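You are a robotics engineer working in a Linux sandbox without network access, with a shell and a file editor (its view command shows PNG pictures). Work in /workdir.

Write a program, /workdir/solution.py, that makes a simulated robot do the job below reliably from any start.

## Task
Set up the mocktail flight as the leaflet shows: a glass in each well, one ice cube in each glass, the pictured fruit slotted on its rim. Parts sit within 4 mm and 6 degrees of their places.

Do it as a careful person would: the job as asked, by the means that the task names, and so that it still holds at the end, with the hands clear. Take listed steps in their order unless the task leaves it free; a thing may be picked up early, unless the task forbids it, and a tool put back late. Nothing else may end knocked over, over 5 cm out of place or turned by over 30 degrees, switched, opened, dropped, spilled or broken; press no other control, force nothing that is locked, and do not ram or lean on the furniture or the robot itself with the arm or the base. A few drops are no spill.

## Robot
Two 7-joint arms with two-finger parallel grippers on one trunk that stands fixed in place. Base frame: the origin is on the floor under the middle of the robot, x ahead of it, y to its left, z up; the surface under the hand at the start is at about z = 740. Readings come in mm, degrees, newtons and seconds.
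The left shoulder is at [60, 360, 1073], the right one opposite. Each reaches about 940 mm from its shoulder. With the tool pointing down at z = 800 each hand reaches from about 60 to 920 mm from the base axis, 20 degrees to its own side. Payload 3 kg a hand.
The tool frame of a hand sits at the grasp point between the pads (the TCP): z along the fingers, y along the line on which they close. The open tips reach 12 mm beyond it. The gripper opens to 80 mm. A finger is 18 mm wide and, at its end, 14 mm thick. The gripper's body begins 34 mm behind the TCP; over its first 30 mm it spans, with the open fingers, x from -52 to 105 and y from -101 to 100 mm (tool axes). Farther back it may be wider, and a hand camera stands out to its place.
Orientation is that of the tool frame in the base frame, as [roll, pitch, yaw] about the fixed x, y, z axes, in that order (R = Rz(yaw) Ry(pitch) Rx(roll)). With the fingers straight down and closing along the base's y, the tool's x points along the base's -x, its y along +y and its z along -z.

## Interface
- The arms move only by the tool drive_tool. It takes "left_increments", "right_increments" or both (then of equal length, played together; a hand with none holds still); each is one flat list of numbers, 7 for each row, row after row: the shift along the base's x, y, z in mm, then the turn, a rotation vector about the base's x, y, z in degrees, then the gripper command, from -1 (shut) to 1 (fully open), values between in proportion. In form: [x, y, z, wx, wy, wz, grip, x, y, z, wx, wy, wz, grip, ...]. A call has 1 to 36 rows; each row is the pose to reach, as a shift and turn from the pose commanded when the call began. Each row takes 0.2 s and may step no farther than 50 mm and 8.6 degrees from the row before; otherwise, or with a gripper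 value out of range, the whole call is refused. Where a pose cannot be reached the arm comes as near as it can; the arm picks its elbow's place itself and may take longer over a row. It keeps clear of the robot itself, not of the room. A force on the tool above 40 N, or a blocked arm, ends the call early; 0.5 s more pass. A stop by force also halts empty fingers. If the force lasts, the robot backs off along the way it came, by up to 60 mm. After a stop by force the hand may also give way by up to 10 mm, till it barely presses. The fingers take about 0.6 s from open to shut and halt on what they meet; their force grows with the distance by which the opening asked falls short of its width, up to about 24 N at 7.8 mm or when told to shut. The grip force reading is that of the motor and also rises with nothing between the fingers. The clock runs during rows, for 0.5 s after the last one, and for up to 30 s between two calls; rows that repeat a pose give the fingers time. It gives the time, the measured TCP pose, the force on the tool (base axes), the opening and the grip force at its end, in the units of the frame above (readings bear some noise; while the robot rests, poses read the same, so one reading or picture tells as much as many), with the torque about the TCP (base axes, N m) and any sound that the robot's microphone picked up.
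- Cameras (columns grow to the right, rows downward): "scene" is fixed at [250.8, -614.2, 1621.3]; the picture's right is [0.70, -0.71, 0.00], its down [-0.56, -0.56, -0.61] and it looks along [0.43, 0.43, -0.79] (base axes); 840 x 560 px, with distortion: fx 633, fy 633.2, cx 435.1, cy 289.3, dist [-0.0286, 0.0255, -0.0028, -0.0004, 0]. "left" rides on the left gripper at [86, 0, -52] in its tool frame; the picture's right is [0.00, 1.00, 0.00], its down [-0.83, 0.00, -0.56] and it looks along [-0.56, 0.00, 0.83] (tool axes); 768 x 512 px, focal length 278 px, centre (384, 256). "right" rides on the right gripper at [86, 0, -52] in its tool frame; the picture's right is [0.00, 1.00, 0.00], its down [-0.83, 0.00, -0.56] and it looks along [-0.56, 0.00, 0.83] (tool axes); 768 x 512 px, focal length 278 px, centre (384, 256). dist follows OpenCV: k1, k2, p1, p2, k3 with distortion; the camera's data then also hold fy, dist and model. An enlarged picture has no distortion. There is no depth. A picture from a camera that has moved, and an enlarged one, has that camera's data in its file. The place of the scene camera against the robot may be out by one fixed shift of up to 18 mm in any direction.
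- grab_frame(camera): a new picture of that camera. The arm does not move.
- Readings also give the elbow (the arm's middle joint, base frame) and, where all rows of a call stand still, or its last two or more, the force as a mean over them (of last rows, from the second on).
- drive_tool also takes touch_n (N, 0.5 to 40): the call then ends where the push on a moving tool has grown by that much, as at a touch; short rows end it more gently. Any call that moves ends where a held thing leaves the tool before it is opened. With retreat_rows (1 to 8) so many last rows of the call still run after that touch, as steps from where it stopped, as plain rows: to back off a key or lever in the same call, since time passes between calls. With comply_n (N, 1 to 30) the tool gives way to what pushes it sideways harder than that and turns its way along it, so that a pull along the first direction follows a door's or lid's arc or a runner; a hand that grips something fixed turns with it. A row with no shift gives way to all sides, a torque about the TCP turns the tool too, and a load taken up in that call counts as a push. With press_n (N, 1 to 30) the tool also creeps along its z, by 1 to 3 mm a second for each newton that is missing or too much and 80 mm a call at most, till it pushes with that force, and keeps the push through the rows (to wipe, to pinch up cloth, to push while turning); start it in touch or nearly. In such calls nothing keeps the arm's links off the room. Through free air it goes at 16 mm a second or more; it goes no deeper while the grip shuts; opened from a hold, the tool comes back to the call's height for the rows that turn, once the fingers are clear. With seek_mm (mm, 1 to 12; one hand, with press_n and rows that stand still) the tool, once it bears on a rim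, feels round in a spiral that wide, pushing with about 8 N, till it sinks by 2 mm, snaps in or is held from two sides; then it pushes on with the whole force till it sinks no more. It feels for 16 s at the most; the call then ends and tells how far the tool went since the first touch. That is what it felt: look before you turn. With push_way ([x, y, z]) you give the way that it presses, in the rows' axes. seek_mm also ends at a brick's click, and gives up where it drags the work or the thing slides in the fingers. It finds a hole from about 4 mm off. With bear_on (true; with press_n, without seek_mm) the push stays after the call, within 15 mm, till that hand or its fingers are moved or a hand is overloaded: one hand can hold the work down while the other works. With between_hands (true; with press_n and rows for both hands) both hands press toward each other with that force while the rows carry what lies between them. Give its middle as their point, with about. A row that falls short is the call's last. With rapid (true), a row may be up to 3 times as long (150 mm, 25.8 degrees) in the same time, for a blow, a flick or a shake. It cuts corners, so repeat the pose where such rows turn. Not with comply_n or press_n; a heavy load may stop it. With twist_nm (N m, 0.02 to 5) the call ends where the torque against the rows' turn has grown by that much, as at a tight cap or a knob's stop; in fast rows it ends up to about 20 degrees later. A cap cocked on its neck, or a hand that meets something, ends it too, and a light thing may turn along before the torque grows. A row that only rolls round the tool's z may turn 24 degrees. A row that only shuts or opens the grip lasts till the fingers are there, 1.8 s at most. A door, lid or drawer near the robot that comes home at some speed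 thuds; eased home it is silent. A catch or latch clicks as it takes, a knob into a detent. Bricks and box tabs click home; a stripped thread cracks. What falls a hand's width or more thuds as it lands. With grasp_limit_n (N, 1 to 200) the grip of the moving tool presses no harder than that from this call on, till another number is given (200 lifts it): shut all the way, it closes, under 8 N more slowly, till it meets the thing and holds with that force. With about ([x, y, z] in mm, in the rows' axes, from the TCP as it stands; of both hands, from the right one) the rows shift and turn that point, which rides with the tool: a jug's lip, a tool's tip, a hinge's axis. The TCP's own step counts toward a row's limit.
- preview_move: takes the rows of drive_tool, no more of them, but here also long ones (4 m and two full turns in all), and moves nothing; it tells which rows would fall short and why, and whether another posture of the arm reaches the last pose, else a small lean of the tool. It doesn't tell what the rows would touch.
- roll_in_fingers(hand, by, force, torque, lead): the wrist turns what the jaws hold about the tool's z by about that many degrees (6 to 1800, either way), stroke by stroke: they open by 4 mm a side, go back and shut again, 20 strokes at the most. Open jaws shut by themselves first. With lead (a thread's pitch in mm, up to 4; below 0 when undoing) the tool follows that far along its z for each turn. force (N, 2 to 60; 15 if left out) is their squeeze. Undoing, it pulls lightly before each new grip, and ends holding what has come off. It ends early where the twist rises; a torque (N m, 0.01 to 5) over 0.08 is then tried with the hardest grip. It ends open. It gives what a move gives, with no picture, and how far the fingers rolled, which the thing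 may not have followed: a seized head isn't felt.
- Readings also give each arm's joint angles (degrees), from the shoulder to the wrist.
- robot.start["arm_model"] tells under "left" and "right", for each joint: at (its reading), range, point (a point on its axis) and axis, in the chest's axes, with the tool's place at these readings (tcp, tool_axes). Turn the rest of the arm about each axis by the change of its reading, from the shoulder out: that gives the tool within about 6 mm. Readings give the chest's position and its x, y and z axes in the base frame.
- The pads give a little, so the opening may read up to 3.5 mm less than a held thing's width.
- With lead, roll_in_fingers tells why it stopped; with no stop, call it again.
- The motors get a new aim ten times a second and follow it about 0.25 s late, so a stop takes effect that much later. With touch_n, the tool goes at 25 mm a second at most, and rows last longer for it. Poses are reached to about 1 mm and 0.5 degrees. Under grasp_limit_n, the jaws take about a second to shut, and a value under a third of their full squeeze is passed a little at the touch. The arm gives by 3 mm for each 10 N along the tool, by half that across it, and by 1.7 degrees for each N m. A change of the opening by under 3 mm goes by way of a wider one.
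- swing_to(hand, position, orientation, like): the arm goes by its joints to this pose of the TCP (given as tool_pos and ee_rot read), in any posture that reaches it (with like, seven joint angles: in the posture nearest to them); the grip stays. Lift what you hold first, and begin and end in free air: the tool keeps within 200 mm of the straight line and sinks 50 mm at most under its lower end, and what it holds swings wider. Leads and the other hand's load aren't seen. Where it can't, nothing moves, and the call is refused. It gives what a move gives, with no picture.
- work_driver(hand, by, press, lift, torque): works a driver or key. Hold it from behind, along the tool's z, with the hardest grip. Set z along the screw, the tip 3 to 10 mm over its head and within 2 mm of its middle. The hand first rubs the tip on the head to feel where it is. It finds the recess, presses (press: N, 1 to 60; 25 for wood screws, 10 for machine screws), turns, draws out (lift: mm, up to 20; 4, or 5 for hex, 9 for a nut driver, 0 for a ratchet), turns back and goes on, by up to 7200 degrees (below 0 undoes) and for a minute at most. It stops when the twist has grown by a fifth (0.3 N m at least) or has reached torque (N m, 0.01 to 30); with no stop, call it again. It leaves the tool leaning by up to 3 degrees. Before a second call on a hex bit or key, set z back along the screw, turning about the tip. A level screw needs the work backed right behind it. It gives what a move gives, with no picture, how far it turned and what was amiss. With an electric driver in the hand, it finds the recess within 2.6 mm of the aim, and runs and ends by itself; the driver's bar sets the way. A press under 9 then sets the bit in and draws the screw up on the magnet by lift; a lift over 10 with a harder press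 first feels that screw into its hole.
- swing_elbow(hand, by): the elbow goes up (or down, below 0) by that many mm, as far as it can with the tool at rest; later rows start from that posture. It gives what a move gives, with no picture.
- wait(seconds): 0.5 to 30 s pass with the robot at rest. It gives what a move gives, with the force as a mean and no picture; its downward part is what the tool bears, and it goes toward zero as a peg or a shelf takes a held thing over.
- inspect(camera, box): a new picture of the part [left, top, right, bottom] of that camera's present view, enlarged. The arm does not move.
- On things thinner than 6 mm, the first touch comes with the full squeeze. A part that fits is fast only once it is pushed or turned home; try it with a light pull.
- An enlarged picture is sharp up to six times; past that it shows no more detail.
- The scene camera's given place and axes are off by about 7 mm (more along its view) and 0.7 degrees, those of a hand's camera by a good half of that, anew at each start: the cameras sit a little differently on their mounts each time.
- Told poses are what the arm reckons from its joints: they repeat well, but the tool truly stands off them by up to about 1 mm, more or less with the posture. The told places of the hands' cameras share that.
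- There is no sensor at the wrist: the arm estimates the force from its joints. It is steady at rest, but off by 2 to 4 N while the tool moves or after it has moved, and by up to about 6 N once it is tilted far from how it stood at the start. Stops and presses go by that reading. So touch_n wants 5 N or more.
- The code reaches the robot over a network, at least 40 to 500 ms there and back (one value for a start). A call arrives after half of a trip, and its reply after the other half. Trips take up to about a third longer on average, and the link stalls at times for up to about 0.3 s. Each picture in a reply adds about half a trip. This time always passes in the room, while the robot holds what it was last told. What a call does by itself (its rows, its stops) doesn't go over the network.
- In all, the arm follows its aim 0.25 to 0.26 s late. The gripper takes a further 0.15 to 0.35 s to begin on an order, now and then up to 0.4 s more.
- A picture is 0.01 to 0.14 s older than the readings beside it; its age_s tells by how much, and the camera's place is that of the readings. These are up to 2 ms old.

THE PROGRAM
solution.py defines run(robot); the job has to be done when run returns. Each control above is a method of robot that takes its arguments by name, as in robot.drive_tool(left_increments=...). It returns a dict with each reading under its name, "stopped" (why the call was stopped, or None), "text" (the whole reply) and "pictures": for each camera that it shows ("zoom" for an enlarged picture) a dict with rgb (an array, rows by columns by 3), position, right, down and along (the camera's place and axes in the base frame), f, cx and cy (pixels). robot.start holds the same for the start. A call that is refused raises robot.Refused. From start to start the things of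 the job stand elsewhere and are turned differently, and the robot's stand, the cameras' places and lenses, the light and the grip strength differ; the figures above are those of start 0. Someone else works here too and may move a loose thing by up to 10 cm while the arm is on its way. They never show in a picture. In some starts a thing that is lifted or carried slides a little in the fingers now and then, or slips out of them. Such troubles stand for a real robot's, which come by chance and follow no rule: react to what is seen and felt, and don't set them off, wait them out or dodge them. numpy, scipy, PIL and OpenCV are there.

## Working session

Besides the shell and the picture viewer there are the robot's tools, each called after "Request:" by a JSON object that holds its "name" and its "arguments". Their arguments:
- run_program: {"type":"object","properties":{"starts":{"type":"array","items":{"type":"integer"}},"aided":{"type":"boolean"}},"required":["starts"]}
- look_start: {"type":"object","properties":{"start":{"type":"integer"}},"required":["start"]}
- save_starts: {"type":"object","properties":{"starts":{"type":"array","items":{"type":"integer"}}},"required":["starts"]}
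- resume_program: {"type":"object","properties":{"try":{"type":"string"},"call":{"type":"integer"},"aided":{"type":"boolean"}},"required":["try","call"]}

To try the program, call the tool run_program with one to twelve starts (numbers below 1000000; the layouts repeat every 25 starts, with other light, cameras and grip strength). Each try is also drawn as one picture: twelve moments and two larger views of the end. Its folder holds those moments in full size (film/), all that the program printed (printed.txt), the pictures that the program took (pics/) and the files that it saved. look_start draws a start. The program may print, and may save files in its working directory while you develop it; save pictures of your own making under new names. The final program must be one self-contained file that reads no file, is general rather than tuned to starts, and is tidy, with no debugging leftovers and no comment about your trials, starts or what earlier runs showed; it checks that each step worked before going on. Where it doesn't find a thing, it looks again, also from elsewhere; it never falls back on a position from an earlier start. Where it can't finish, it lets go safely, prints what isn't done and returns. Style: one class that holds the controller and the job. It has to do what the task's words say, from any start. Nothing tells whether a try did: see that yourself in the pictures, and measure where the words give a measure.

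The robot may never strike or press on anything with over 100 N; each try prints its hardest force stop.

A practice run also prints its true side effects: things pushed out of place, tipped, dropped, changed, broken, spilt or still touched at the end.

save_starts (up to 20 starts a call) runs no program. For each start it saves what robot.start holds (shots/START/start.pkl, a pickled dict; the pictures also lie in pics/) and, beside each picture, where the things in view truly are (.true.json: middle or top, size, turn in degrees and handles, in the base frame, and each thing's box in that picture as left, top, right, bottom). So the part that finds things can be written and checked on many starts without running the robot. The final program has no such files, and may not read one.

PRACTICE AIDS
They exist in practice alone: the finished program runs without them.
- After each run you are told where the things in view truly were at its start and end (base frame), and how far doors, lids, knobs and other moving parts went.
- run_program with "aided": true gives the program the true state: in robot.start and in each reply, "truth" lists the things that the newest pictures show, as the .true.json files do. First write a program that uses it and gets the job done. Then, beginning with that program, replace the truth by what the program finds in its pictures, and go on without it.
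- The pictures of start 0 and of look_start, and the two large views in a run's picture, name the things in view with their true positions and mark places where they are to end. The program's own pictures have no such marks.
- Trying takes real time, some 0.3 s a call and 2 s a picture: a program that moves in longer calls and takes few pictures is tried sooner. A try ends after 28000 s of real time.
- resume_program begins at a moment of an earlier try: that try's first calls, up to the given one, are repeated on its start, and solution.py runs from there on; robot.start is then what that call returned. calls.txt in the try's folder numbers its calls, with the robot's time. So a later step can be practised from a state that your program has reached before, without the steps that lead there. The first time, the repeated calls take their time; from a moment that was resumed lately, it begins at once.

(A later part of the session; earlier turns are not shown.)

View /workdir/tmp/a.png

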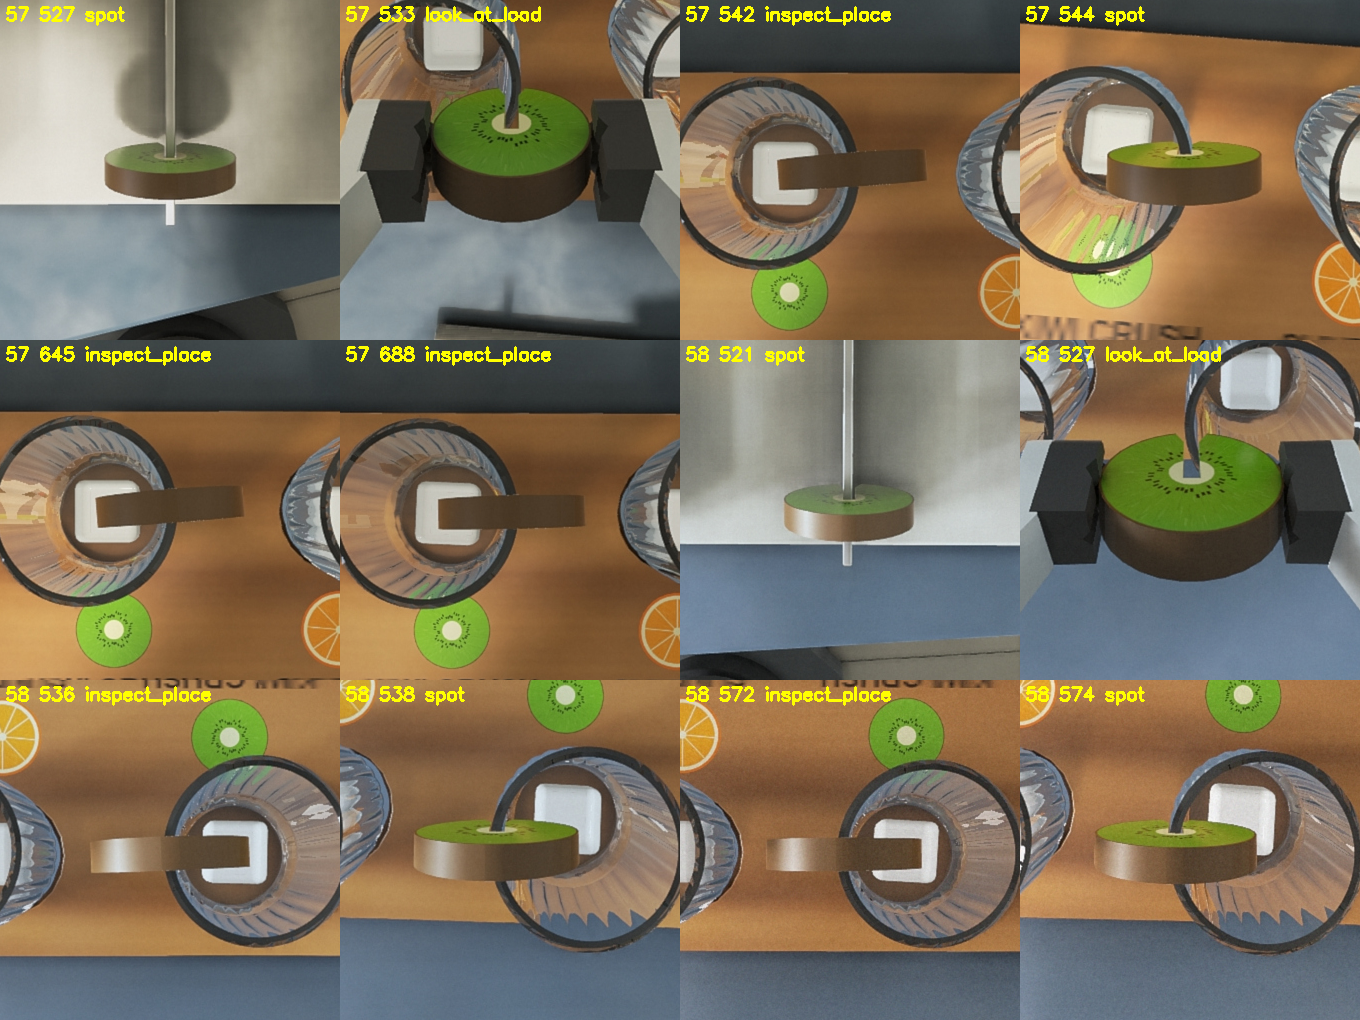

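```bash
cd /workdir && cat tmp/evs.txt | tail -80; tail -5 tmp/err.txt; ps aux | grep python | head; wc dev/p*.py
```

```text
agent     5238  0.0  0.0   4320  2616 ?        S    20:10   0:00 grep python
  143   787  5972 dev/p0_head.py
  131   814  7309 dev/p1_move.py
  507  3287 28862 dev/p2_see.py
  253  1907 15357 dev/p3_plan.py
  413  2215 21171 dev/p4_job.py
 1447  9010 78671 totalcat: tmp/evs.txt: No such file or directory
```

```bash
cd /workdir && cat dev/p0_head.py dev/p1_move.py
```

```text
"""Sets up the mocktail flight: glasses into the wells, an ice cube into each, fruit onto the rims.

Lengths are in mm and angles in degrees, in the base frame. The hands work leaning
forward with their cameras on top, which lets them reach the wells and see straight down.
"""
from itertools import product
from types import SimpleNamespace as Record

import cv2
import numpy as np
from scipy.ndimage import gaussian_filter1d, maximum_filter
from scipy.spatial.transform import Rotation

UP = np.array([0.0, 0.0, 1.0])
SIDE = {"right": -1, "left": 1}

# The arms.
SHOULDER = np.array([60.0, 360.0, 1073.0])
UPPER_ARM, FOREARM, FOREARM_KINK = 326.6, 392.8, 12.1
HAND_LENGTH, WRIST_OFFSET, WRIST_RADIUS, CAMERA_PLACE = 207.0, 88.0, 60.0, np.array([86.0, 0.0, -52.0])
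TILTS = (0, 6, 12, 18, 24, 29, 34, 38, 42)
# The hands look from these (x, y, heading and tilt), and wait at the last.
STATIONS = ((770, 420, 14, 34), (760, 120, -8, 34), (650, 140, -10, 20), (590, 260, 0, 6), (680, 460, 18, 18))
RELAY_COST = 4.0  # of setting a part down on its way, against tight or strained grips

# The table and what stands on it. The board's x runs away from its handle, the rack's along its fins.
TABLE, TABLE_HUE = 740.0, (0.85, 1.0, 1.14)
MAP_X, MAP_Y, MAP_CELL = (440, 1120), (-860, 860), 2.0
BOARD_HALF, HANDLE_HALF, BOARD_TOP = (270.0, 58.0), (37.5, 17.0), TABLE + 20
WELL_PITCH, WELL_Y, WELL_RADIUS, WELL_FLOOR, PICTURE_Y = 88.0, 19.0, 23.1, TABLE + 12, -27.0
RACK_HALF, RACK_TOP, FIN_TOP, FIN_YS, FIN_HALF = (60.0, 120.0), TABLE + 8, TABLE + 48, (85, 0, -85), 55.0
TRAY_HALF, TRAY_FLOOR, TRAY_TOP = (90.0, 62.0), TABLE + 4, TABLE + 14

# The parts. A glass's origin is the middle of its rim, a cube's its middle, and a
# fruit's the end of its slot, with x square to its faces and the slot opening downward.
GLASS_HEIGHT, GLASS_RADIUS, GLASS_DEPTH, RIM_RADII = 75.0, 25.5, 64.0, (23.15, 25.4)
CUBE_HALF, CUBE_ROUNDING = np.array([11.0, 11.0, 10.0]), 3.0
FRUIT_HALF_THICKNESS, FRUIT_SEAT = 4.0, 23.4
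FRUITS = {  # in the order of their pictures, from the board's handle on; colours as hue, saturation and value
    "lime": Record(radius=23.0, wedge=False, peel=(105, 0.58, 0.58), flesh=(72, 0.48, 0.55)),
    "watermelon": Record(radius=25.5, wedge=True, peel=(123, 0.36, 0.50), flesh=(3, 0.64, 0.58)),
    "lemon": Record(radius=25.0, wedge=False, peel=(51, 0.80, 0.87), flesh=(50, 0.52, 0.65)),
    "kiwi": Record(radius=22.0, wedge=False, peel=(28, 0.43, 0.55), flesh=(86, 0.63, 0.48)),
    "orange": Record(radius=28.0, wedge=False, peel=(30, 0.75, 0.92), flesh=(30, 0.70, 0.72)),
    "pineapple": Record(radius=25.5, wedge=True, peel=(39, 0.52, 0.50), flesh=(44, 0.60, 0.64)),
}
KINDS = ("glass", "cube", *FRUITS)
GRIP_FORCE, FRUIT_GRIP_FORCE = {"glass": 12, "cube": 7, "kiwi": 3}, 5
# How far off its place a part may sit and how far turned, and from where on it is set right.
ASKED_FIT, AIMED_FIT, FRUIT_AIMED_FIT = (4.0, 6.0), {"glass": (3.5, 6.0), "cube": (3.4, 4.0)}, (2.7, 3.5)
ROCKING_ANGLES = (9.0, 13.0)  # ice begins to slide in a glass between these
LEAFLET_STEPS = ("glass", "cube", ("lime", "watermelon", "lemon"), ("kiwi", "orange", "pineapple"))

# How the colour changes from outside a curve to inside it.
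ANY, LIGHTER, DARKER, WARMER = (0, 0, 0), (0.58, 0.58, 0.58), (-0.58, -0.58, -0.58), (0.7, 0, -0.7)


def turn(vector):
    return Rotation.from_rotvec(vector, degrees=True).as_matrix()


def turn_vector(matrix):
    return Rotation.from_matrix(matrix).as_rotvec(degrees=True)


def yawed(angle):
    return turn(UP * angle)


def yaw_of(rot):
    """Heading of a frame, from its y axis, which stays level when the frame leans forward."""
    return np.degrees(np.arctan2(-rot[0, 1], rot[1, 1]))


def lean_of(rot):
    return np.degrees(np.arccos(np.clip(rot[2, 2], -1, 1)))


def wrap(angle, period):
    return (angle + period / 2) % period - period / 2


def tool_rot(heading, tilt):
    """Fingers down, leaning toward the heading by tilt, closing on a level line."""
    return yawed(heading) @ turn([0, -tilt, 0]) @ turn([180, 0, 0])


def at_height(point, z):
    return np.array([point[0], point[1], z], float)


def apart(a, b):
    return float(np.hypot(a[0] - b[0], a[1] - b[1]))


def unit(vectors):
    return vectors / (np.linalg.norm(vectors, axis=-1, keepdims=True) + 1e-9)


def lattice(*axes):
    return np.array(list(product(*axes)), float)


def thing_at(kind, pos, yaw=0.0):
    return Record(kind=kind, pos=np.array(pos, float), rot=yawed(yaw), quality=0.0, well=None)


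def to_world(frame, points):
    return np.asarray(points, float) @ frame.rot.T + frame.pos


def to_local(frame, points):
    return (np.asarray(points, float) - frame.pos) @ frame.rot


def placed_in(frame, thing):
    return Record(kind=thing.kind, pos=to_world(frame, thing.pos), rot=frame.rot @ thing.rot)


def seen_from(frame, thing):
    return Record(kind=thing.kind, pos=to_local(frame, thing.pos), rot=frame.rot.T @ thing.rot)


def circle(centre, radius, count=32):
    angles = np.arange(count) * 2 * np.pi / count
    return np.array(centre, float) + radius * np.stack([np.cos(angles), np.sin(angles), 0 * angles], 1)


def curve(corners, tint, spacing=2.5, closed=True):
    """Rows of point, tangent and tint along a polyline that has its inside to the left, as seen."""
    corners = np.asarray(corners, float)
    sides = np.diff(np.vstack([corners, corners[:1]]) if closed else corners, axis=0)
    counts = np.maximum(1, np.round(np.linalg.norm(sides, axis=1) / spacing)).astype(int)
    side = np.repeat(np.arange(len(sides)), counts)
    share = (np.arange(len(side)) - (np.cumsum(counts) - counts)[side] + 0.5) / counts[side]
    return np.hstack([corners[side] + share[:, None] * sides[side], unit(sides)[side], np.tile(tint, (len(side), 1))])


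def sample(image, pixels):
    pixels = np.asarray(pixels, np.float32)
    return cv2.remap(image, pixels[..., 0], pixels[..., 1], cv2.INTER_LINEAR, borderMode=cv2.BORDER_REPLICATE)



class FlightBuilder:
    """The controller of the two arms, and the job. A step that doesn't work out raises RuntimeError."""

    def __init__(self, robot):
        self.robot, self.state = robot, robot.start
        self.aim = {hand: self.tool(hand) for hand in SIDE}
        self.opening = {hand: 80.0 for hand in SIDE}
        self.held = {hand: None for hand in SIDE}  # in the tool's frame
        self.way_back = {}  # where each hand took its load from, and with which grip
        self.mount = {hand: self.mount_of(hand, robot.start["pictures"][hand]) for hand in SIDE}
        self.camera_fix = {hand: np.zeros(6) for hand in SIDE}
        self.body = self.body_points()
        self.board = self.rack = self.tray = self.leaflet = self.table = None
        self.rounds, self.troubled = 0, False
        self.loose = []  # parts that wait
        self.placed, self.sound = set(), set()  # kind and well of the parts that are in place, and seen to sit well
        self.astray = set()  # kinds of which a part was lost on the way

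    # ---------------------------------------------------------------- moving

    def tool(self, hand):
        return Record(pos=np.array(self.state[hand + "_tool_pos"], float),
                      rot=Rotation.from_euler("xyz", self.state[hand + "_ee_rot"], degrees=True).as_matrix())

    def mount_of(self, hand, picture):
        axes = np.array([picture["right"], picture["down"], picture["along"]], float)
        return Record(pos=CAMERA_PLACE, rot=self.tool(hand).rot.T @ axes.T, f=picture["f"],
                      size=np.array(np.shape(picture["rgb"])[1::-1], float))

    @staticmethod
    def winding(hand, rot):
        """The heading, counted so that the wrist can go from any value to any other."""
        return 70 * SIDE[hand] + wrap(yaw_of(rot) + 180 - 70 * SIDE[hand], 360)

    def line(self, hand, start, end, step):
        """One pose for each row on the straight way between two poses."""
        swing = self.winding(hand, end.rot) - self.winding(hand, start.rot)
        rest = turn_vector(yawed(-swing) @ end.rot @ start.rot.T)
        count = 1 + int(max(np.linalg.norm(end.pos - start.pos) / step, np.hypot(swing, np.linalg.norm(rest)) / 4.8))
        return [Record(pos=start.pos + share * (end.pos - start.pos),
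                       rot=yawed(share * swing) @ turn(share * rest) @ start.rot)
                for share in np.arange(1, count + 1) / count]

    def drive(self, paths, **options):
        """Plays each hand's poses, and tells whether it got to their end."""
        for first in range(0, max(map(len, paths.values())), 36):
            rows = {}
            for hand, path in paths.items():
                aim, part = self.aim[hand], path[first:first + 36]
                grip = self.opening[hand] / 40 - 1
                rows[hand + "_increments"] = [float(value) for pose in part for value in
                                              (*(pose.pos - aim.pos), *turn_vector(pose.rot @ aim.rot.T), grip)]
                self.aim[hand] = part[-1]
            self.state = self.robot.drive_tool(**rows, **options)
            arrived = not self.state["stopped"]
            for hand in paths:
                aim, tool = self.aim[hand], self.tool(hand)
                shift, twist = tool.pos - aim.pos, turn_vector(tool.rot @ aim.rot.T)
                arrived &= np.linalg.norm(shift) < 6 and np.linalg.norm(twist) < 4
                self.aim[hand] = Record(pos=aim.pos + 0.3 * shift, rot=turn(0.3 * twist) @ aim.rot) if arrived else tool
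                if self.held[hand] and "left the tool" in str(self.state["stopped"]):
                    self.note_loss(hand)
            if not arrived:
                return False
        return True

    def note_loss(self, hand):
        kind, self.held[hand] = self.held[hand].kind, None
        self.astray.add(kind)
        raise RuntimeError(f"the {kind} slipped out of the fingers")

    def try_move(self, hand, pos, rot=None, step=30, **options):
        end = Record(pos=np.array(pos, float), rot=self.aim[hand].rot if rot is None else rot)
        return self.drive({hand: self.line(hand, self.aim[hand], end, step)}, **options)

    def move(self, hand, pos, rot=None, step=30, **options):
        if not self.try_move(hand, pos, rot, step, **options):
            raise RuntimeError(f"the {hand} hand did not get there ({self.state['stopped'] or 'out of reach'})")

    def home_in(self, hand, pos, rot, point, heights):
        """Sinks through these heights over a pose, steering by the readings so that a point of the tool keeps over its aim."""
        self.move(hand, pos + heights[0] * UP, rot, step=5)
        for height in heights[1:]:
            aim, tool = self.aim[hand], self.tool(hand)
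            miss = pos + rot @ point - to_world(tool, point)
            self.move(hand, at_height(aim.pos + 0.8 * miss, pos[2] + height), rot, step=1)

    def travel(self, hand, pos, rot):
        """Goes up clear of everything, across, and down to the pose."""
        start, height = self.aim[hand], self.cruise(hand)
        stops = [start, Record(pos=at_height(start.pos, max(height, start.pos[2])), rot=start.rot),
                 Record(pos=at_height(pos, max(height, pos[2])), rot=rot), Record(pos=np.array(pos, float), rot=rot)]
        steps = (18, 30 if self.held[hand] else 45, 22)
        path = [pose for a, b, step in zip(stops, stops[1:], steps) for pose in (*self.line(hand, a, b, step), b)]
        if not self.drive({hand: path}) and (self.state["stopped"] or apart(self.aim[hand].pos, pos) > 20
                                             or not self.try_move(hand, pos, rot, step=5)):
            raise RuntimeError(f"the {hand} hand did not get there ({self.state['stopped'] or 'out of reach'})")

    def cruise(self, hand):
        """The height at which the tool and its load pass over all that stands on the table."""
        top = WELL_FLOOR + GLASS_HEIGHT + (25 if any(kind in FRUITS for kind, _ in self.placed) else 0)
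        held = self.held[hand]
        hang = -(to_world(held, self.corners(held.kind)) @ self.aim[hand].rot[2]).min() if held else 0
        return top + max(hang, 15) + 14

    def set_opening(self, hand, opening, rows=2, **options):
        self.opening[hand] = min(opening, 80.0)
        self.drive({hand: [self.aim[hand]] * rows}, **options)
        return self.state[hand + "_grip_width"]

    @staticmethod
    def station(hand, x, y, heading, tilt):
        return np.array([x, y * SIDE[hand], TABLE + 230]), tool_rot(heading * SIDE[hand], tilt)

    def swing_home(self, hand):
        """Takes the arm by its joints to its working posture: elbow up, camera on top."""
        pos, rot = self.station(hand, *STATIONS[-1])
        angles = Rotation.from_matrix(rot).as_euler("xyz", degrees=True)
        self.state = self.robot.swing_to(hand=hand, position=pos.tolist(), orientation=angles.tolist(),
                                         like=[-10, 15, 0, 130, 0, 20, -180])
        self.aim[hand] = self.tool(hand)

    def park(self, hand):
        pos, rot = self.station(hand, *STATIONS[-1])
        if np.linalg.norm(self.aim[hand].pos - pos) > 10:
            self.travel(hand, pos, rot)

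    def make_way_for(self, hand):
        self.park("left" if hand == "right" else "right")
```

```bash
cd /workdir && cat dev/p2_see.py
```

```text
    # ---------------------------------------------------------------- pictures

    def make_view(self, hand, picture, tool, width):
        """A picture with its corrected camera and a mask of what the own hand leaves free."""
        mount = self.mount[hand]
        view = Record(hand=hand, picture=picture, tool=tool, width=width, rgb=np.asarray(picture["rgb"], np.float32),
                      eye=to_world(tool, mount.pos), axes=(tool.rot @ mount.rot).T,
                      f=picture["f"], centre=np.array([picture["cx"], picture["cy"]]) - 0.5)
        view = self.corrected(view, self.camera_fix[hand])
        view.free = np.pad(np.ones(np.subtract(view.rgb.shape[:2], 8), np.uint8), 4)
        palm_row = self.project(view, to_world(tool, [[20, 0, -34], [24, 0, -60]]))[:, 1].min()
        view.free[max(0, int(palm_row) - 4):] = 0
        for block in self.finger_blocks(width):
            view = self.without(view, to_world(tool, block))
        return view

    def remade(self, view):
        return self.make_view(view.hand, view.picture, view.tool, view.width)

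    def balanced(self, view):
        """The view with its colour cast taken out, going by the table's blue top."""
        points = lattice(range(590, 900, 10), range(-560, 561, 10), (TABLE,))
        colours = sample(view.rgb, self.project(view, points[self.shown(view, points)])[None])[0]
        warmth = self.warmth(colours)
        blue = np.median(colours[warmth <= np.percentile(warmth, 40)], axis=0) + 1
        return Record(**{**vars(view), "rgb": view.rgb * np.float32(TABLE_HUE) * blue[1] / blue})

    @staticmethod
    def whitened(view):
        """The view in greys that are the lighter the whiter a thing is, which sets ice off from all round it."""
        red, green, blue = cv2.split(view.rgb)
        whiteness = 1.5 * cv2.min(cv2.min(red, green), blue) - 0.5 * cv2.max(cv2.max(red, green), blue)
        return Record(**{**vars(view), "rgb": cv2.merge([np.maximum(whiteness, 0)] * 3)})

    @staticmethod
    def corrected(view, fix):
        return Record(**{**vars(view), "eye": view.eye + fix[:3] @ view.axes, "axes": turn(fix[3:]) @ view.axes})

    @staticmethod
    def unmasked(view):
        return Record(**{**vars(view), "free": np.ones_like(view.free)})

    def without(self, view, corners):
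        """The view with the hull of these corners masked out."""
        hull = cv2.convexHull(np.round(self.project(view, corners)).astype(np.int32))
        free = cv2.polylines(cv2.fillConvexPoly(view.free.copy(), hull, 0), [hull], True, 0, 7)
        return Record(**{**vars(view), "free": free})

    def look(self, hand, at=None, zoom=2.0):
        """A new view from the hand's camera, enlarged round a point if one is given."""
        if at is None:
            picture = self.robot.grab_frame(camera=hand)["pictures"][hand]
        else:
            mount = self.mount[hand]
            ray = to_local(mount, to_local(self.tool(hand), at))
            half = mount.size / 2 / zoom
            middle = np.clip(mount.size / 2 + mount.f * ray[:2] / ray[2], half, mount.size - half)
            box = [int(v) for v in (*(middle - half), *(middle + half))]
            picture = self.robot.inspect(camera=hand, box=box)["pictures"]["zoom"]
        return self.make_view(hand, picture, self.tool(hand), self.state[hand + "_grip_width"])

    @staticmethod
    def project(view, points):
        rays = (points - view.eye) @ view.axes.T
        return view.centre + view.f * rays[..., :2] / np.maximum(rays[..., 2:], 1.0)

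    def shown(self, view, points):
        return sample(view.free, self.project(view, points)[None])[0] > 0

    def colour_at(self, view, points):
        return np.median(sample(view.rgb, self.project(view, points)[None])[0], axis=0)

    @staticmethod
    def plane(xs, ys, z, cell):
        x, y = np.meshgrid(np.arange(*xs, cell), np.arange(*ys, cell), indexing="ij")
        return np.stack([x, y, np.full(x.shape, z)], -1)

    def mosaic(self, views, z):
        """The level plane z in colour, each cell from the view most nearly above it."""
        cells = self.plane(MAP_X, MAP_Y, z, MAP_CELL)
        image, nearest = np.zeros(cells.shape, np.float32), np.full(cells.shape[:2], np.inf)
        for view in views:
            pixels = self.project(view, cells)
            distance = np.linalg.norm((cells - view.eye)[..., :2], axis=-1)
            better = (sample(view.free, pixels) > 0) & (distance < nearest)
            image[better] = sample(cv2.GaussianBlur(view.rgb, (0, 0), 1.0), pixels)[better]
            nearest[better] = distance[better]
        return cells, image

    @staticmethod
    def warmth(rgb):
        return np.log((rgb[..., 0] + 5) / (rgb[..., 2] + 5))

    # ---------------------------------------------------------------- shapes

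    @staticmethod
    def finger_blocks(width):
        blocks = []
        for side in (-1, 1):
            pad = lattice((-9, 9), (-0.5, 15), (-6, 12))
            shank = np.vstack([lattice((-10, 10), (7, 16), (-6,)), lattice((-11, 11), (14, 28), (-28, -36))])
            blocks += [(block + [0, width / 2, 0]) * [1, side, 1] for block in (pad, shank)]
        return blocks

    @staticmethod
    def fruit_profile(kind):
        """The convex outline of a fruit in its middle plane."""
        fruit = FRUITS[kind]
        if fruit.wedge:
            across = np.linspace(-fruit.radius, fruit.radius, 11)
            top = [(0, y, 18 - 6 * (y / fruit.radius) ** 2) for y in across]
            return np.array([(0, -8.5, -30), *top, (0, 8.5, -30)])
        angles = np.radians(np.linspace(-168, 168, 29))
        return np.stack([0 * angles, fruit.radius * np.sin(angles), fruit.radius * np.cos(angles) - 3], 1)

    def corners(self, kind):
        """Points whose hull is the part."""
        if kind == "glass":
            return np.vstack([circle([0, 0, 0], GLASS_RADIUS + 0.5), circle([0, 0, -GLASS_HEIGHT], 24)])
        if kind == "cube":
            corner = CUBE_HALF + CUBE_ROUNDING * (unit(lattice((0, 1), (0, 1), (0, 1))[1:]) - 1)
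            return np.vstack([corner * signs for signs in lattice((-1, 1), (-1, 1), (-1, 1))])
        return np.vstack([self.fruit_profile(kind) + [side * FRUIT_HALF_THICKNESS, 0, 0] for side in (-1, 1)])

    @staticmethod
    def silhouette(corners, eye):
        along = unit(corners.mean(0) - eye)
        right = unit(np.cross(along, [0.31, 0.83, 0.17]))
        rays = (corners - eye) @ np.array([right, np.cross(along, right), along]).T
        flat = (1000 * rays[:, :2] / rays[:, 2:]).astype(np.float32)
        return corners[cv2.convexHull(flat, clockwise=True, returnPoints=False)[:, 0]]

    @staticmethod
    def averted(rows, eye):
        """Those points of a top edge whose wall is turned away from the eye, so that the edge is sharp."""
        outward = np.cross(rows[:, 3:6], UP)
        return rows[((rows[:, :3] - eye) * outward).sum(1) > -5]

    def edges_of(self, kind, eye):
        """The edges that a thing shows to an eye, both in the thing's frame."""
        if kind == "glass":
            inner, outer = (circle([0, 0, 0], radius, 40) for radius in RIM_RADII)
            return np.vstack([curve(inner, LIGHTER, 4), curve(outer, DARKER, 4)])
        if kind == "cube":
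            return curve(self.silhouette(self.corners(kind), eye), LIGHTER, 1.5)
        if kind == "board":
            x, y = BOARD_HALF
            rows = [self.averted(curve([(-x, -y, 0), (x, -y, 0), (x, y, 0), (-x, y, 0)], WARMER, 9), eye)]
            for well in range(6):
                hole = circle([WELL_PITCH * (well - 2.5), WELL_Y, 0], WELL_RADIUS, 24)
                rows.append(self.averted(curve(hole[::-1], (0.8, 0.5, 0.2), 6), eye))
            round_pictures = ((0, 14.4, (0, 0.8, 0.6)), (2, 14.9, (0, 1, 0)),
                              (3, 14.5, (-0.6, 0.8, 0)), (4, 14.6, (0, 0.7, 0.7)))
            for well, radius, tint in round_pictures:
                rows.append(curve(circle([WELL_PITCH * (well - 2.5), PICTURE_Y, 0.7], radius, 24), tint, 6))
            return np.vstack(rows)
        if kind == "rack":
            x, y = RACK_HALF
            top = FIN_TOP - RACK_TOP
            rows = [self.averted(curve([(-x, -y, 0), (x, -y, 0), (x, y, 0), (-x, y, 0)], (0.9, 0.3, -0.2), 4), eye)]
            for fin, side in product(FIN_YS, (-1.5, 1.5)):
                ends = [(-FIN_HALF, fin + side, top), (FIN_HALF, fin + side, top)]
                rows.append(self.averted(curve(ends if side < 0 else ends[::-1], ANY, 6, closed=False), eye))
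            return np.vstack(rows)
        outline = curve(self.silhouette(self.corners(kind), eye), ANY, 2)
        rows = [outline[(abs(outline[:, 1]) > 5) | (outline[:, 2] > 0)]]
        if abs(eye[0]) > 0.2 * np.linalg.norm(eye):
            face = [np.sign(eye[0]) * FRUIT_HALF_THICKNESS, 0, 0]
            mouth = self.fruit_profile(kind)[0, 2]
            slot = [(0, -4.6, mouth), (0, -2.1, mouth + 6), (0, -2.1, 0),
                    (0, 2.1, 0), (0, 2.1, mouth + 6), (0, 4.6, mouth)]
            rows.append(curve(np.add(slot, face), ANY, 2, closed=False))
        return np.vstack(rows)

    @staticmethod
    def pad_edges():
        """The edges of the black pads of the fully open fingers, in the tool frame."""
        lines = (((8.8, 49.3, 7), (8.8, 49.3, -5)), ((7, 47.75, -6), (-7, 47.75, -6)),
                 ((-8.8, 47.5, -5.4), (-8.8, 42.5, -5.4)), ((6.5, 42.5, 11.5), (6.5, 48.5, 11.5)))
        return np.vstack([curve(np.multiply(ends, [1, side, 1])[::-side], DARKER, 1.2, closed=False)
                          for ends in lines for side in (-1, 1)])

    # ---------------------------------------------------------------- fitting shapes to pictures

    def trace(self, view, frame, rows):
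        """Where edge rows fall in the picture, and the direction there toward their outside."""
        pixels = self.project(view, to_world(frame, rows[:, :3]))
        along = unit(self.project(view, to_world(frame, rows[:, :3] + 0.3 * rows[:, 3:6])) - pixels)
        return pixels, np.stack([-along[:, 1], along[:, 0]], 1)

    @staticmethod
    def contrast(change, tints):
        return np.where(tints.any(-1), (change * tints).sum(-1), np.linalg.norm(change, axis=-1))

    def find_edges(self, view, frame, rows, reach):
        """For each edge row, the best edge in the picture within reach (mm) across it."""
        pixels, outward = self.trace(view, frame, rows)
        scale = view.f / np.median((to_world(frame, rows[:, :3]) - view.eye) @ view.axes[2])
        span = max(1.5, reach * scale)
        steps = np.arange(-np.ceil(span) - 2, np.ceil(span) + 2.1, 0.5)
        lines = pixels[:, None] + outward[:, None] * steps[:, None]
        along = outward[:, None, ::-1] * [1, -1]
        profiles = sum(sample(view.rgb, lines + k * along) for k in (-1.5, 0, 1.5)) / 3
        change = -10 * gaussian_filter1d(profiles, 2, axis=1, order=1)
        strength = self.contrast(change, rows[:, None, 6:])
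        peaks = (strength >= np.roll(strength, 1, 1)) & (strength >= np.roll(strength, -1, 1))
        merit = np.where(peaks & (abs(steps) <= span), strength * np.exp(-0.7 * (steps / span) ** 2), 0)
        best = np.clip(merit.argmax(1), 1, len(steps) - 2)
        before, top, after = (strength[np.arange(len(best)), best + k] for k in (-1, 0, 1))
        offset = steps[best] + 0.25 * np.clip((before - after) / (before - 2 * top + after - 1e-6), -1, 1)
        seen = sample(view.free, pixels[None])[0] > 0
        sharp = seen & (merit.max(1) > 0) & (top > 7)
        return Record(pixels=pixels + outward * offset[:, None], outward=outward, span=span, scale=scale, seen=seen, sharp=sharp,
                      close=sharp & (abs(offset) < max(1.1, 0.7 * scale)))

    def align(self, scene, start, spread, reach):
        """Parameters for which scene(parameters), a list of view, frame and edge rows, meets the pictures' edges."""
        found = [self.find_edges(*sight, reach) for sight in scene(start)]

        def gaps(parameters):
            return np.concatenate([
                ((self.project(view, to_world(frame, rows[:, :3])) - edges.pixels) * edges.outward).sum(1)[edges.sharp]
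                for (view, frame, rows), edges in zip(scene(parameters), found)])

        gap = gaps(start)
        slopes = np.stack([(gaps(start + 0.01 * way) - gap) / 0.01 for way in np.eye(len(start))], 1)
        tolerance = np.concatenate([np.full(edges.sharp.sum(), edges.span / 4) for edges in found])
        trust = np.concatenate([np.full(edges.sharp.sum(), 12 / len(edges.sharp) / max(0.3, 0.15 * edges.scale) ** 2)
                                for edges in found])
        step = np.zeros(len(start))
        for slack in (4, 2, 1, 1, 1):
            weighted = slopes.T * trust / (1 + ((gap + slopes @ step) / (slack * tolerance)) ** 2)
            step = -np.linalg.solve(weighted @ slopes + np.diag(spread ** -2), weighted @ gap + start * spread ** -2)
        return start + step

    @staticmethod
    def blurred(view, blur):
        """The view prepared for a search that tolerates errors of so many pixels."""
        return Record(**{**vars(view), "rgb": cv2.GaussianBlur(view.rgb, (0, 0), 0.6 * blur), "blur": blur})

    def search(self, view, frame, rows, shifts):
        """Edge contrast of a shape in a blurred view, for each of many shifts."""
        outward = self.trace(view, frame, rows)[1] * 1.2 * view.blur
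        pixels = self.project(view, to_world(frame, rows[:, :3]) + shifts[:, None])
        change = sample(view.rgb, pixels - outward) - sample(view.rgb, pixels + outward)
        seen = sample(view.free, pixels) > 0
        return (np.tanh(self.contrast(change, rows[:, 6:]) / 45) * seen).sum(1) / np.maximum(seen.sum(1), len(rows) / 3)

    def fit(self, view, thing, within=0.0, yaws=(0,), spread=(20, 20, 0.01, 0.01, 0.01, 20), squash=1.0):
        """The thing where the view shows it, with the share of its edges that were found as its quality.

        It is sought so far round and at these turns; spread tells how freely it may shift and turn from there.
        """
        def edges_shown(pose):
            return self.edges_of(thing.kind, to_local(pose, view.eye)) * [1, squash, 1, 1, squash, 1, 1, 1, 1]

        if thing.kind == "cube":
            view = self.whitened(view)
        if within:
            step = max(1.0, within / 14)
            shifts = lattice(*[np.arange(-within, within + 0.1, step)] * 2, (0,))
            soft = self.blurred(view, max(1.2, 0.7 * step * view.f / np.linalg.norm(thing.pos - view.eye)))
            trials = []
            for yaw in yaws:
                trial = Record(kind=thing.kind, pos=thing.pos, rot=yawed(yaw) @ thing.rot)
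                merit = self.search(soft, trial, edges_shown(trial), shifts)
                trial.pos, trial.merit = thing.pos + shifts[merit.argmax()], merit.max()
                trials.append(trial)
            thing = max(trials, key=lambda trial: trial.merit)

        def posed(change):
            return Record(kind=thing.kind, pos=thing.pos + change[:3], rot=turn(change[3:]) @ thing.rot, well=None)

        change = np.zeros(6)
        for reach in (2.2, 1.4, 0.8):
            rows = edges_shown(posed(change))
            change = self.align(lambda c: [(view, posed(c), rows)], change, np.array(spread, float), reach)
        result = posed(change)
        edges = self.find_edges(view, result, rows, 1.1)
        result.seen = edges.seen.mean()
        result.quality = edges.close.sum() / max(edges.seen.sum(), 20)
        return result

    # ---------------------------------------------------------------- finding things

    def find_rectangle(self, cells, likeness, half, kind):
        """The rectangle of this size that is most like on the inside and least on the outside of each side."""
        size = int(np.hypot(*likeness.shape))
        a, b = (int(round(h / MAP_CELL)) for h in half)
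        best = None
        for yaw in np.arange(0, 180, 1.5):
            warp = cv2.getRotationMatrix2D((likeness.shape[1] / 2, likeness.shape[0] / 2), -yaw, 1)
            warp[:, 2] += (size - np.array(likeness.shape[::-1])) / 2
            turned = cv2.warpAffine(likeness.astype(np.float32), warp, (size, size))
            sides = []
            for axis, reach, band in ((0, a, cv2.blur(turned, (2 * b - 9, 3))), (1, b, cv2.blur(turned, (3, 2 * a - 9)))):
                step = np.roll(band, 2, axis) - np.roll(band, -2, axis)
                sides += [np.roll(step, -reach, axis), -np.roll(step, reach, axis)]
            merit = (sum(sides) + np.minimum(sides[0], sides[1]) + np.minimum(sides[2], sides[3])) / 6
            _, top, _, spot = cv2.minMaxLoc(merit)
            if best is None or top > best.quality:
                column, row = cv2.invertAffineTransform(warp) @ [*spot, 1]
                best = thing_at(kind, cells[0, 0] + MAP_CELL * np.array([row, column, 0]), wrap(yaw, 180))
                best.quality = top
        return best

    def calibrate_on_pads(self, view):
        """A first correction of a hand's camera, from where it sees its own finger pads."""
        shifts = lattice(np.arange(-13, 13.1), np.arange(-13, 13.1), np.arange(-21, 21.1, 1.5))
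        merit = self.search(self.blurred(self.unmasked(view), 3.0), view.tool, self.pad_edges(), -shifts @ view.axes)
        self.camera_fix[view.hand] = self.camera_fix[view.hand] + [*shifts[merit.argmax()], 0, 0, 0]

    def calibrate_on_board(self, views, pad_views):
        """Corrects both cameras and the board's pose together, from the pads and the board's edges."""
        first = {hand: 3 + 6 * k for k, hand in enumerate(SIDE)}
        sights = [(view, self.edges_of("board", to_local(self.board, view.eye))) for view in views]
        pads, pad_views = self.pad_edges(), [self.unmasked(view) for view in pad_views]

        def board(p):
            return thing_at("board", self.board.pos + [p[0], p[1], 0], yaw_of(self.board.rot) + p[2])

        def scene(p):
            def fixed(view):
                return self.corrected(view, p[first[view.hand]:][:6])
            return ([(fixed(view), board(p), rows) for view, rows in sights]
                    + [(fixed(view), view.tool, pads) for view in pad_views])

        p = np.zeros(15)
        for reach in (5, 3, 2, 1, 0.7):
            p = self.align(scene, p, np.array([20, 20, 5] + [5, 5, 5, 0.5, 0.5, 0.5] * 2), reach)
        self.board = board(p)
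        for hand in SIDE:
            self.camera_fix[hand] = self.camera_fix[hand] + p[first[hand]:][:6]

    def best_fit(self, views, thing, **options):
        """The best fit among the views that show the thing most fully and squarely, marked down if no other agrees."""
        def merit(view):
            rows = self.edges_of(thing.kind, to_local(thing, view.eye))
            return self.shown(view, to_world(thing, rows[:, :3])).mean() - apart(view.eye, thing.pos) / 1500

        fits = []
        for view in sorted(views, key=merit)[::-1][:4]:
            fits.append(self.fit(view, thing, **options))
            best = max(fits, key=lambda fit: fit.quality + 0.3 * fit.seen)
            if len(fits) > 1 and best.quality < 0.5:
                break
        second = max((fit.quality for fit in fits if fit is not best and apart(fit.pos, best.pos) < 4), default=0.3)
        best.quality = (2 * best.quality + second) / 3
        return best

    def find_board(self, views):
        cells, image = self.mosaic(views, BOARD_TOP)
        rough = self.find_rectangle(cells, np.clip((self.warmth(image) - 0.2) / 0.3, 0, 1), BOARD_HALF, "board")
        ways = [thing_at("board", rough.pos, yaw_of(rough.rot) + half_turn) for half_turn in (0, 180)]
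        if self.placed:
            ways = [max(ways, key=lambda way: way.rot[:, 0] @ self.board.rot[:, 0])]
        board = max((self.best_fit(views, way, within=6, yaws=(-1, 0, 1)) for way in ways), key=lambda b: b.quality)
        return board if rough.quality > 0.25 and board.quality > 0.35 else None

    def find_furnishings(self, views):
        """Notes the table's outline, the rack, the tray and the leaflet."""
        cells, image = self.mosaic(views, RACK_TOP)
        warmth, light = self.warmth(image), image.mean(-1)
        inner = (abs(cells[..., 0] - 780) < 200) & (abs(cells[..., 1]) < 450) & (light > 0)
        cloth = np.percentile(warmth[inner], 30)
        blue = cv2.morphologyEx(np.uint8((warmth < cloth + 0.14) & (light > 0)), cv2.MORPH_OPEN, np.ones((7, 7)))
        outline = max(cv2.findContours(blue, cv2.RETR_EXTERNAL, cv2.CHAIN_APPROX_SIMPLE)[0], key=cv2.contourArea)
        outline = cv2.convexHull(outline)
        self.table = cells[outline[:, 0, 1], outline[:, 0, 0], :2].astype(np.float32)
        on_table = cv2.erode(cv2.fillConvexPoly(np.zeros_like(blue), outline, 1), np.ones((7, 7))) > 0
        beside_board = (abs(to_local(self.board, cells)[..., :2]) > np.add(BOARD_HALF, 6)).any(-1)
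        bare = np.clip((warmth - cloth - 0.08) / 0.2, 0, 1) * on_table * beside_board
        shade = np.log((image[..., 0] + 5) / np.median(image[..., 0][blue > 0]))

        rough = self.find_rectangle(cells, bare * np.clip(shade / 0.3 + 0.3, 0, 1), RACK_HALF, "rack")
        rack = self.best_fit(views, rough, within=6, yaws=(-2, -1, 0, 1, 2))
        if rough.quality > 0.25 and rack.quality > 0.35:
            self.rack = rack

        behind = cells[..., 0] > self.board.pos[0] + 40
        paper = cv2.morphologyEx(((bare > 0.6) & (shade > 0.35) & behind).astype(np.uint8), cv2.MORPH_OPEN, np.ones((5, 5)))
        count, labels, stats, _ = cv2.connectedComponentsWithStats(cv2.dilate(paper, np.ones((3, 3))))
        if count > 1 and stats[1:, cv2.CC_STAT_WIDTH].max() > 60:
            sheet = labels == 1 + stats[1:, cv2.CC_STAT_AREA].argmax()
            columns = np.flatnonzero(sheet.any(0))
            front = cells[sheet[:, columns].argmax(0), columns]
            middle = front[len(front) // 4:-(len(front) // 4)]
            line = np.polyfit(middle[:, 1], middle[:, 0], 1)
            foot = front[abs(np.polyval(line, front[:, 1]) - front[:, 0]) < 12]
            if len(foot) > 40:
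                self.leaflet = thing_at("leaflet", foot.mean(0), -np.degrees(np.arctan(line[0])))
                self.leaflet.half_width = apart(foot[0], foot[-1]) / 2 + 4

        metal = np.clip((warmth - cloth - 0.08) / 0.1, 0, 1) * on_table * beside_board
        if self.rack:
            metal *= (abs(to_local(self.rack, cells)[..., :2]) > np.add(RACK_HALF, 6)).any(-1)
        if self.leaflet:
            metal *= to_local(self.leaflet, cells)[..., 0] < -10
        tray = self.find_rectangle(cells, metal, TRAY_HALF, "tray")
        if tray.quality > 0.2:
            self.tray = tray

    def spots(self, view, z, channel, radii, merit_of, least):
        """Places on the plane z where the picture, read at these radii all round, has the sought look."""
        reach = 1.3 * (view.eye[2] - z)
        cells = self.plane(view.eye[0] + np.array([-0.7, 0.8]) * reach, view.eye[1] + np.array([-1, 1]) * reach, z, 1.0)
        pixels = self.project(view, cells)
        image = np.log(sample(cv2.GaussianBlur(channel, (0, 0), 0.6), pixels) + 12)
        image[sample(view.free, pixels) == 0] = np.nan
        merit = np.zeros(image.shape)
        for direction in circle([0, 0, 0], 1, 24)[:, :2]:
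            rings = [np.roll(image, tuple(-np.round(direction * radius).astype(int)), (0, 1)) for radius in radii]
            merit += np.nan_to_num(np.clip(merit_of(*rings), -0.3, 1)) / 24
        return cells[(merit > least) & (merit == maximum_filter(merit, 21))]

    @staticmethod
    def distinct(things, gap):
        kept = []
        for thing in sorted(things, key=lambda t: -t.quality):
            if all(apart(thing.pos, other.pos) > gap for other in kept):
                kept.append(thing)
        return kept

    def on_table(self, point, margin):
        return cv2.pointPolygonTest(self.table, (float(point[0]), float(point[1])), True) > margin

    def ground(self, point):
        """Height of the surface on which a thing at this place lies."""
        for base, half, z in ((self.board, BOARD_HALF, BOARD_TOP), (self.rack, RACK_HALF, RACK_TOP),
                              (self.tray, TRAY_HALF, TRAY_FLOOR)):
            if base and (abs(to_local(base, point)[:2]) < half).all():
                return z
        return TABLE

    def find_glasses(self, views):
        """The glasses that stand on the table, or on the board beside its wells, by their dark rims."""
        def rim_merit(inside, rim, outside):
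            return (np.minimum(inside, outside) - rim) / 0.2

        rough = [thing_at("glass", spot) for view in views for z in (TABLE, BOARD_TOP)[:1 + ("glass" in self.astray)]
                 for spot in self.spots(view, z + GLASS_HEIGHT, view.rgb.mean(-1), (20.5, 24, 27.5), rim_merit, 0.4)
                 if self.on_table(spot, 0) and abs(self.ground(spot) - z) < 10]
        fits = [self.best_fit(views, glass, within=4) for glass in self.distinct(rough, 5)]
        return self.distinct([glass for glass in fits if glass.quality > 0.6], 45)

    def is_icy(self, view, cube):
        colour = self.colour_at(view, to_world(cube, lattice((-6, 0, 6), (-6, 0, 6), (8,))))
        return colour.min() > 0.68 * colour.max() and colour.min() > 60

    def find_cubes(self, views):
        """The cubes that lie in the open, as small white patches."""
        def patch_merit(middle, inside, outside):
            return (np.minimum(middle, inside) - outside) / 0.7

        rough = []
        for view in views:
            whiteness = cv2.GaussianBlur(view.rgb.min(-1), (0, 0), 1.5)
            rough += [thing_at("cube", at_height(spot, self.ground(spot) + CUBE_HALF[2]))
                      for spot in self.spots(view, TABLE + 13, whiteness, (0, 7, 21), patch_merit, 0.33)
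                      if self.on_table(spot, -10) and self.is_icy(view, thing_at("cube", spot - 3 * UP))]
        fits = [self.best_fit(views, cube, within=7, yaws=range(-45, 45, 10)) for cube in self.distinct(rough, 7)]
        self.cands = self.distinct(fits, 20)
        return self.distinct([cube for cube in fits if cube.quality > 0.85], 20)

    def fruit_likeness(self, view, fruit, shifts):
        """How well the colours of peel and flesh suit this fruit, for each shift of it; not a number where hidden."""
        profile = self.fruit_profile(fruit.kind)
        top = profile[(abs(profile[:, 1]) < 17) & (profile[:, 2] > 0)]
        eye = unit(to_local(fruit, view.eye))
        face = [np.sign(eye[0]) * FRUIT_HALF_THICKNESS, 0, 0]
        patches = ((np.vstack([top + [x, 0, 0] for x in (-2, 2)]), FRUITS[fruit.kind].peel, eye[2] > 0.5),
                   (np.vstack([top * share + face for share in (0.3, 0.55)]), FRUITS[fruit.kind].flesh, abs(eye[0]) > 0.4))
        likeness = []
        for points, colour, faces_eye in patches:
            pixels = self.project(view, to_world(fruit, points) + shifts[:, None])
            match = self.colour_match(sample(view.rgb, pixels), colour).mean(1)
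            likeness.append(np.where(faces_eye & (sample(view.free, pixels) > 0).all(1), match, np.nan))
        return likeness

    @staticmethod
    def colour_match(rgb, colour):
        """Near one where the hue is that of the colour, with leeway in brightness and saturation."""
        off = cv2.cvtColor(np.float32(rgb) / 255, cv2.COLOR_RGB2HSV) - colour
        leeway = 25 if colour[0] > 70 else 13
        return np.exp(-(wrap(off[..., 0], 360) / leeway) ** 2 - (off[..., 1] / 0.3) ** 2 - (off[..., 2] / 0.45) ** 2)

    def find_fruits(self, views):
        """The fruit on the rack's fins, by their colours and outlines."""
        if not self.rack:
            return []
        shifts = np.outer(np.arange(-FIN_HALF, FIN_HALF + 1), self.rack.rot[:, 0])
        found = []
        for kind, y in product(filter(self.wanted, FRUITS), FIN_YS):
            fruit = thing_at(kind, at_height(to_world(self.rack, [0, y, 0]), FIN_TOP), yaw_of(self.rack.rot))
            looks = np.array([self.fruit_likeness(view, fruit, shifts)
                              for view in views if apart(view.eye, fruit.pos) < 380])
            merit = ((np.nansum(looks, 0) + 0.1) / (np.isfinite(looks).sum(0) + 0.3)).prod(0)
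            for peak in np.flatnonzero((merit > 0.06) & (merit == maximum_filter(merit, 15))):
                fit = self.best_fit(views, thing_at(kind, fruit.pos + shifts[peak], yaw_of(fruit.rot)), within=4)
                if fit.quality > 0.55:
                    found.append((merit[peak] * fit.quality ** 2, fit))
        fruits = []
        for _, fit in sorted(found, key=lambda pair: -pair[0]):
            if all(fit.kind != other.kind and apart(fit.pos, other.pos) > 14 for other in fruits):
                fruits.append(fit)
        return fruits
```

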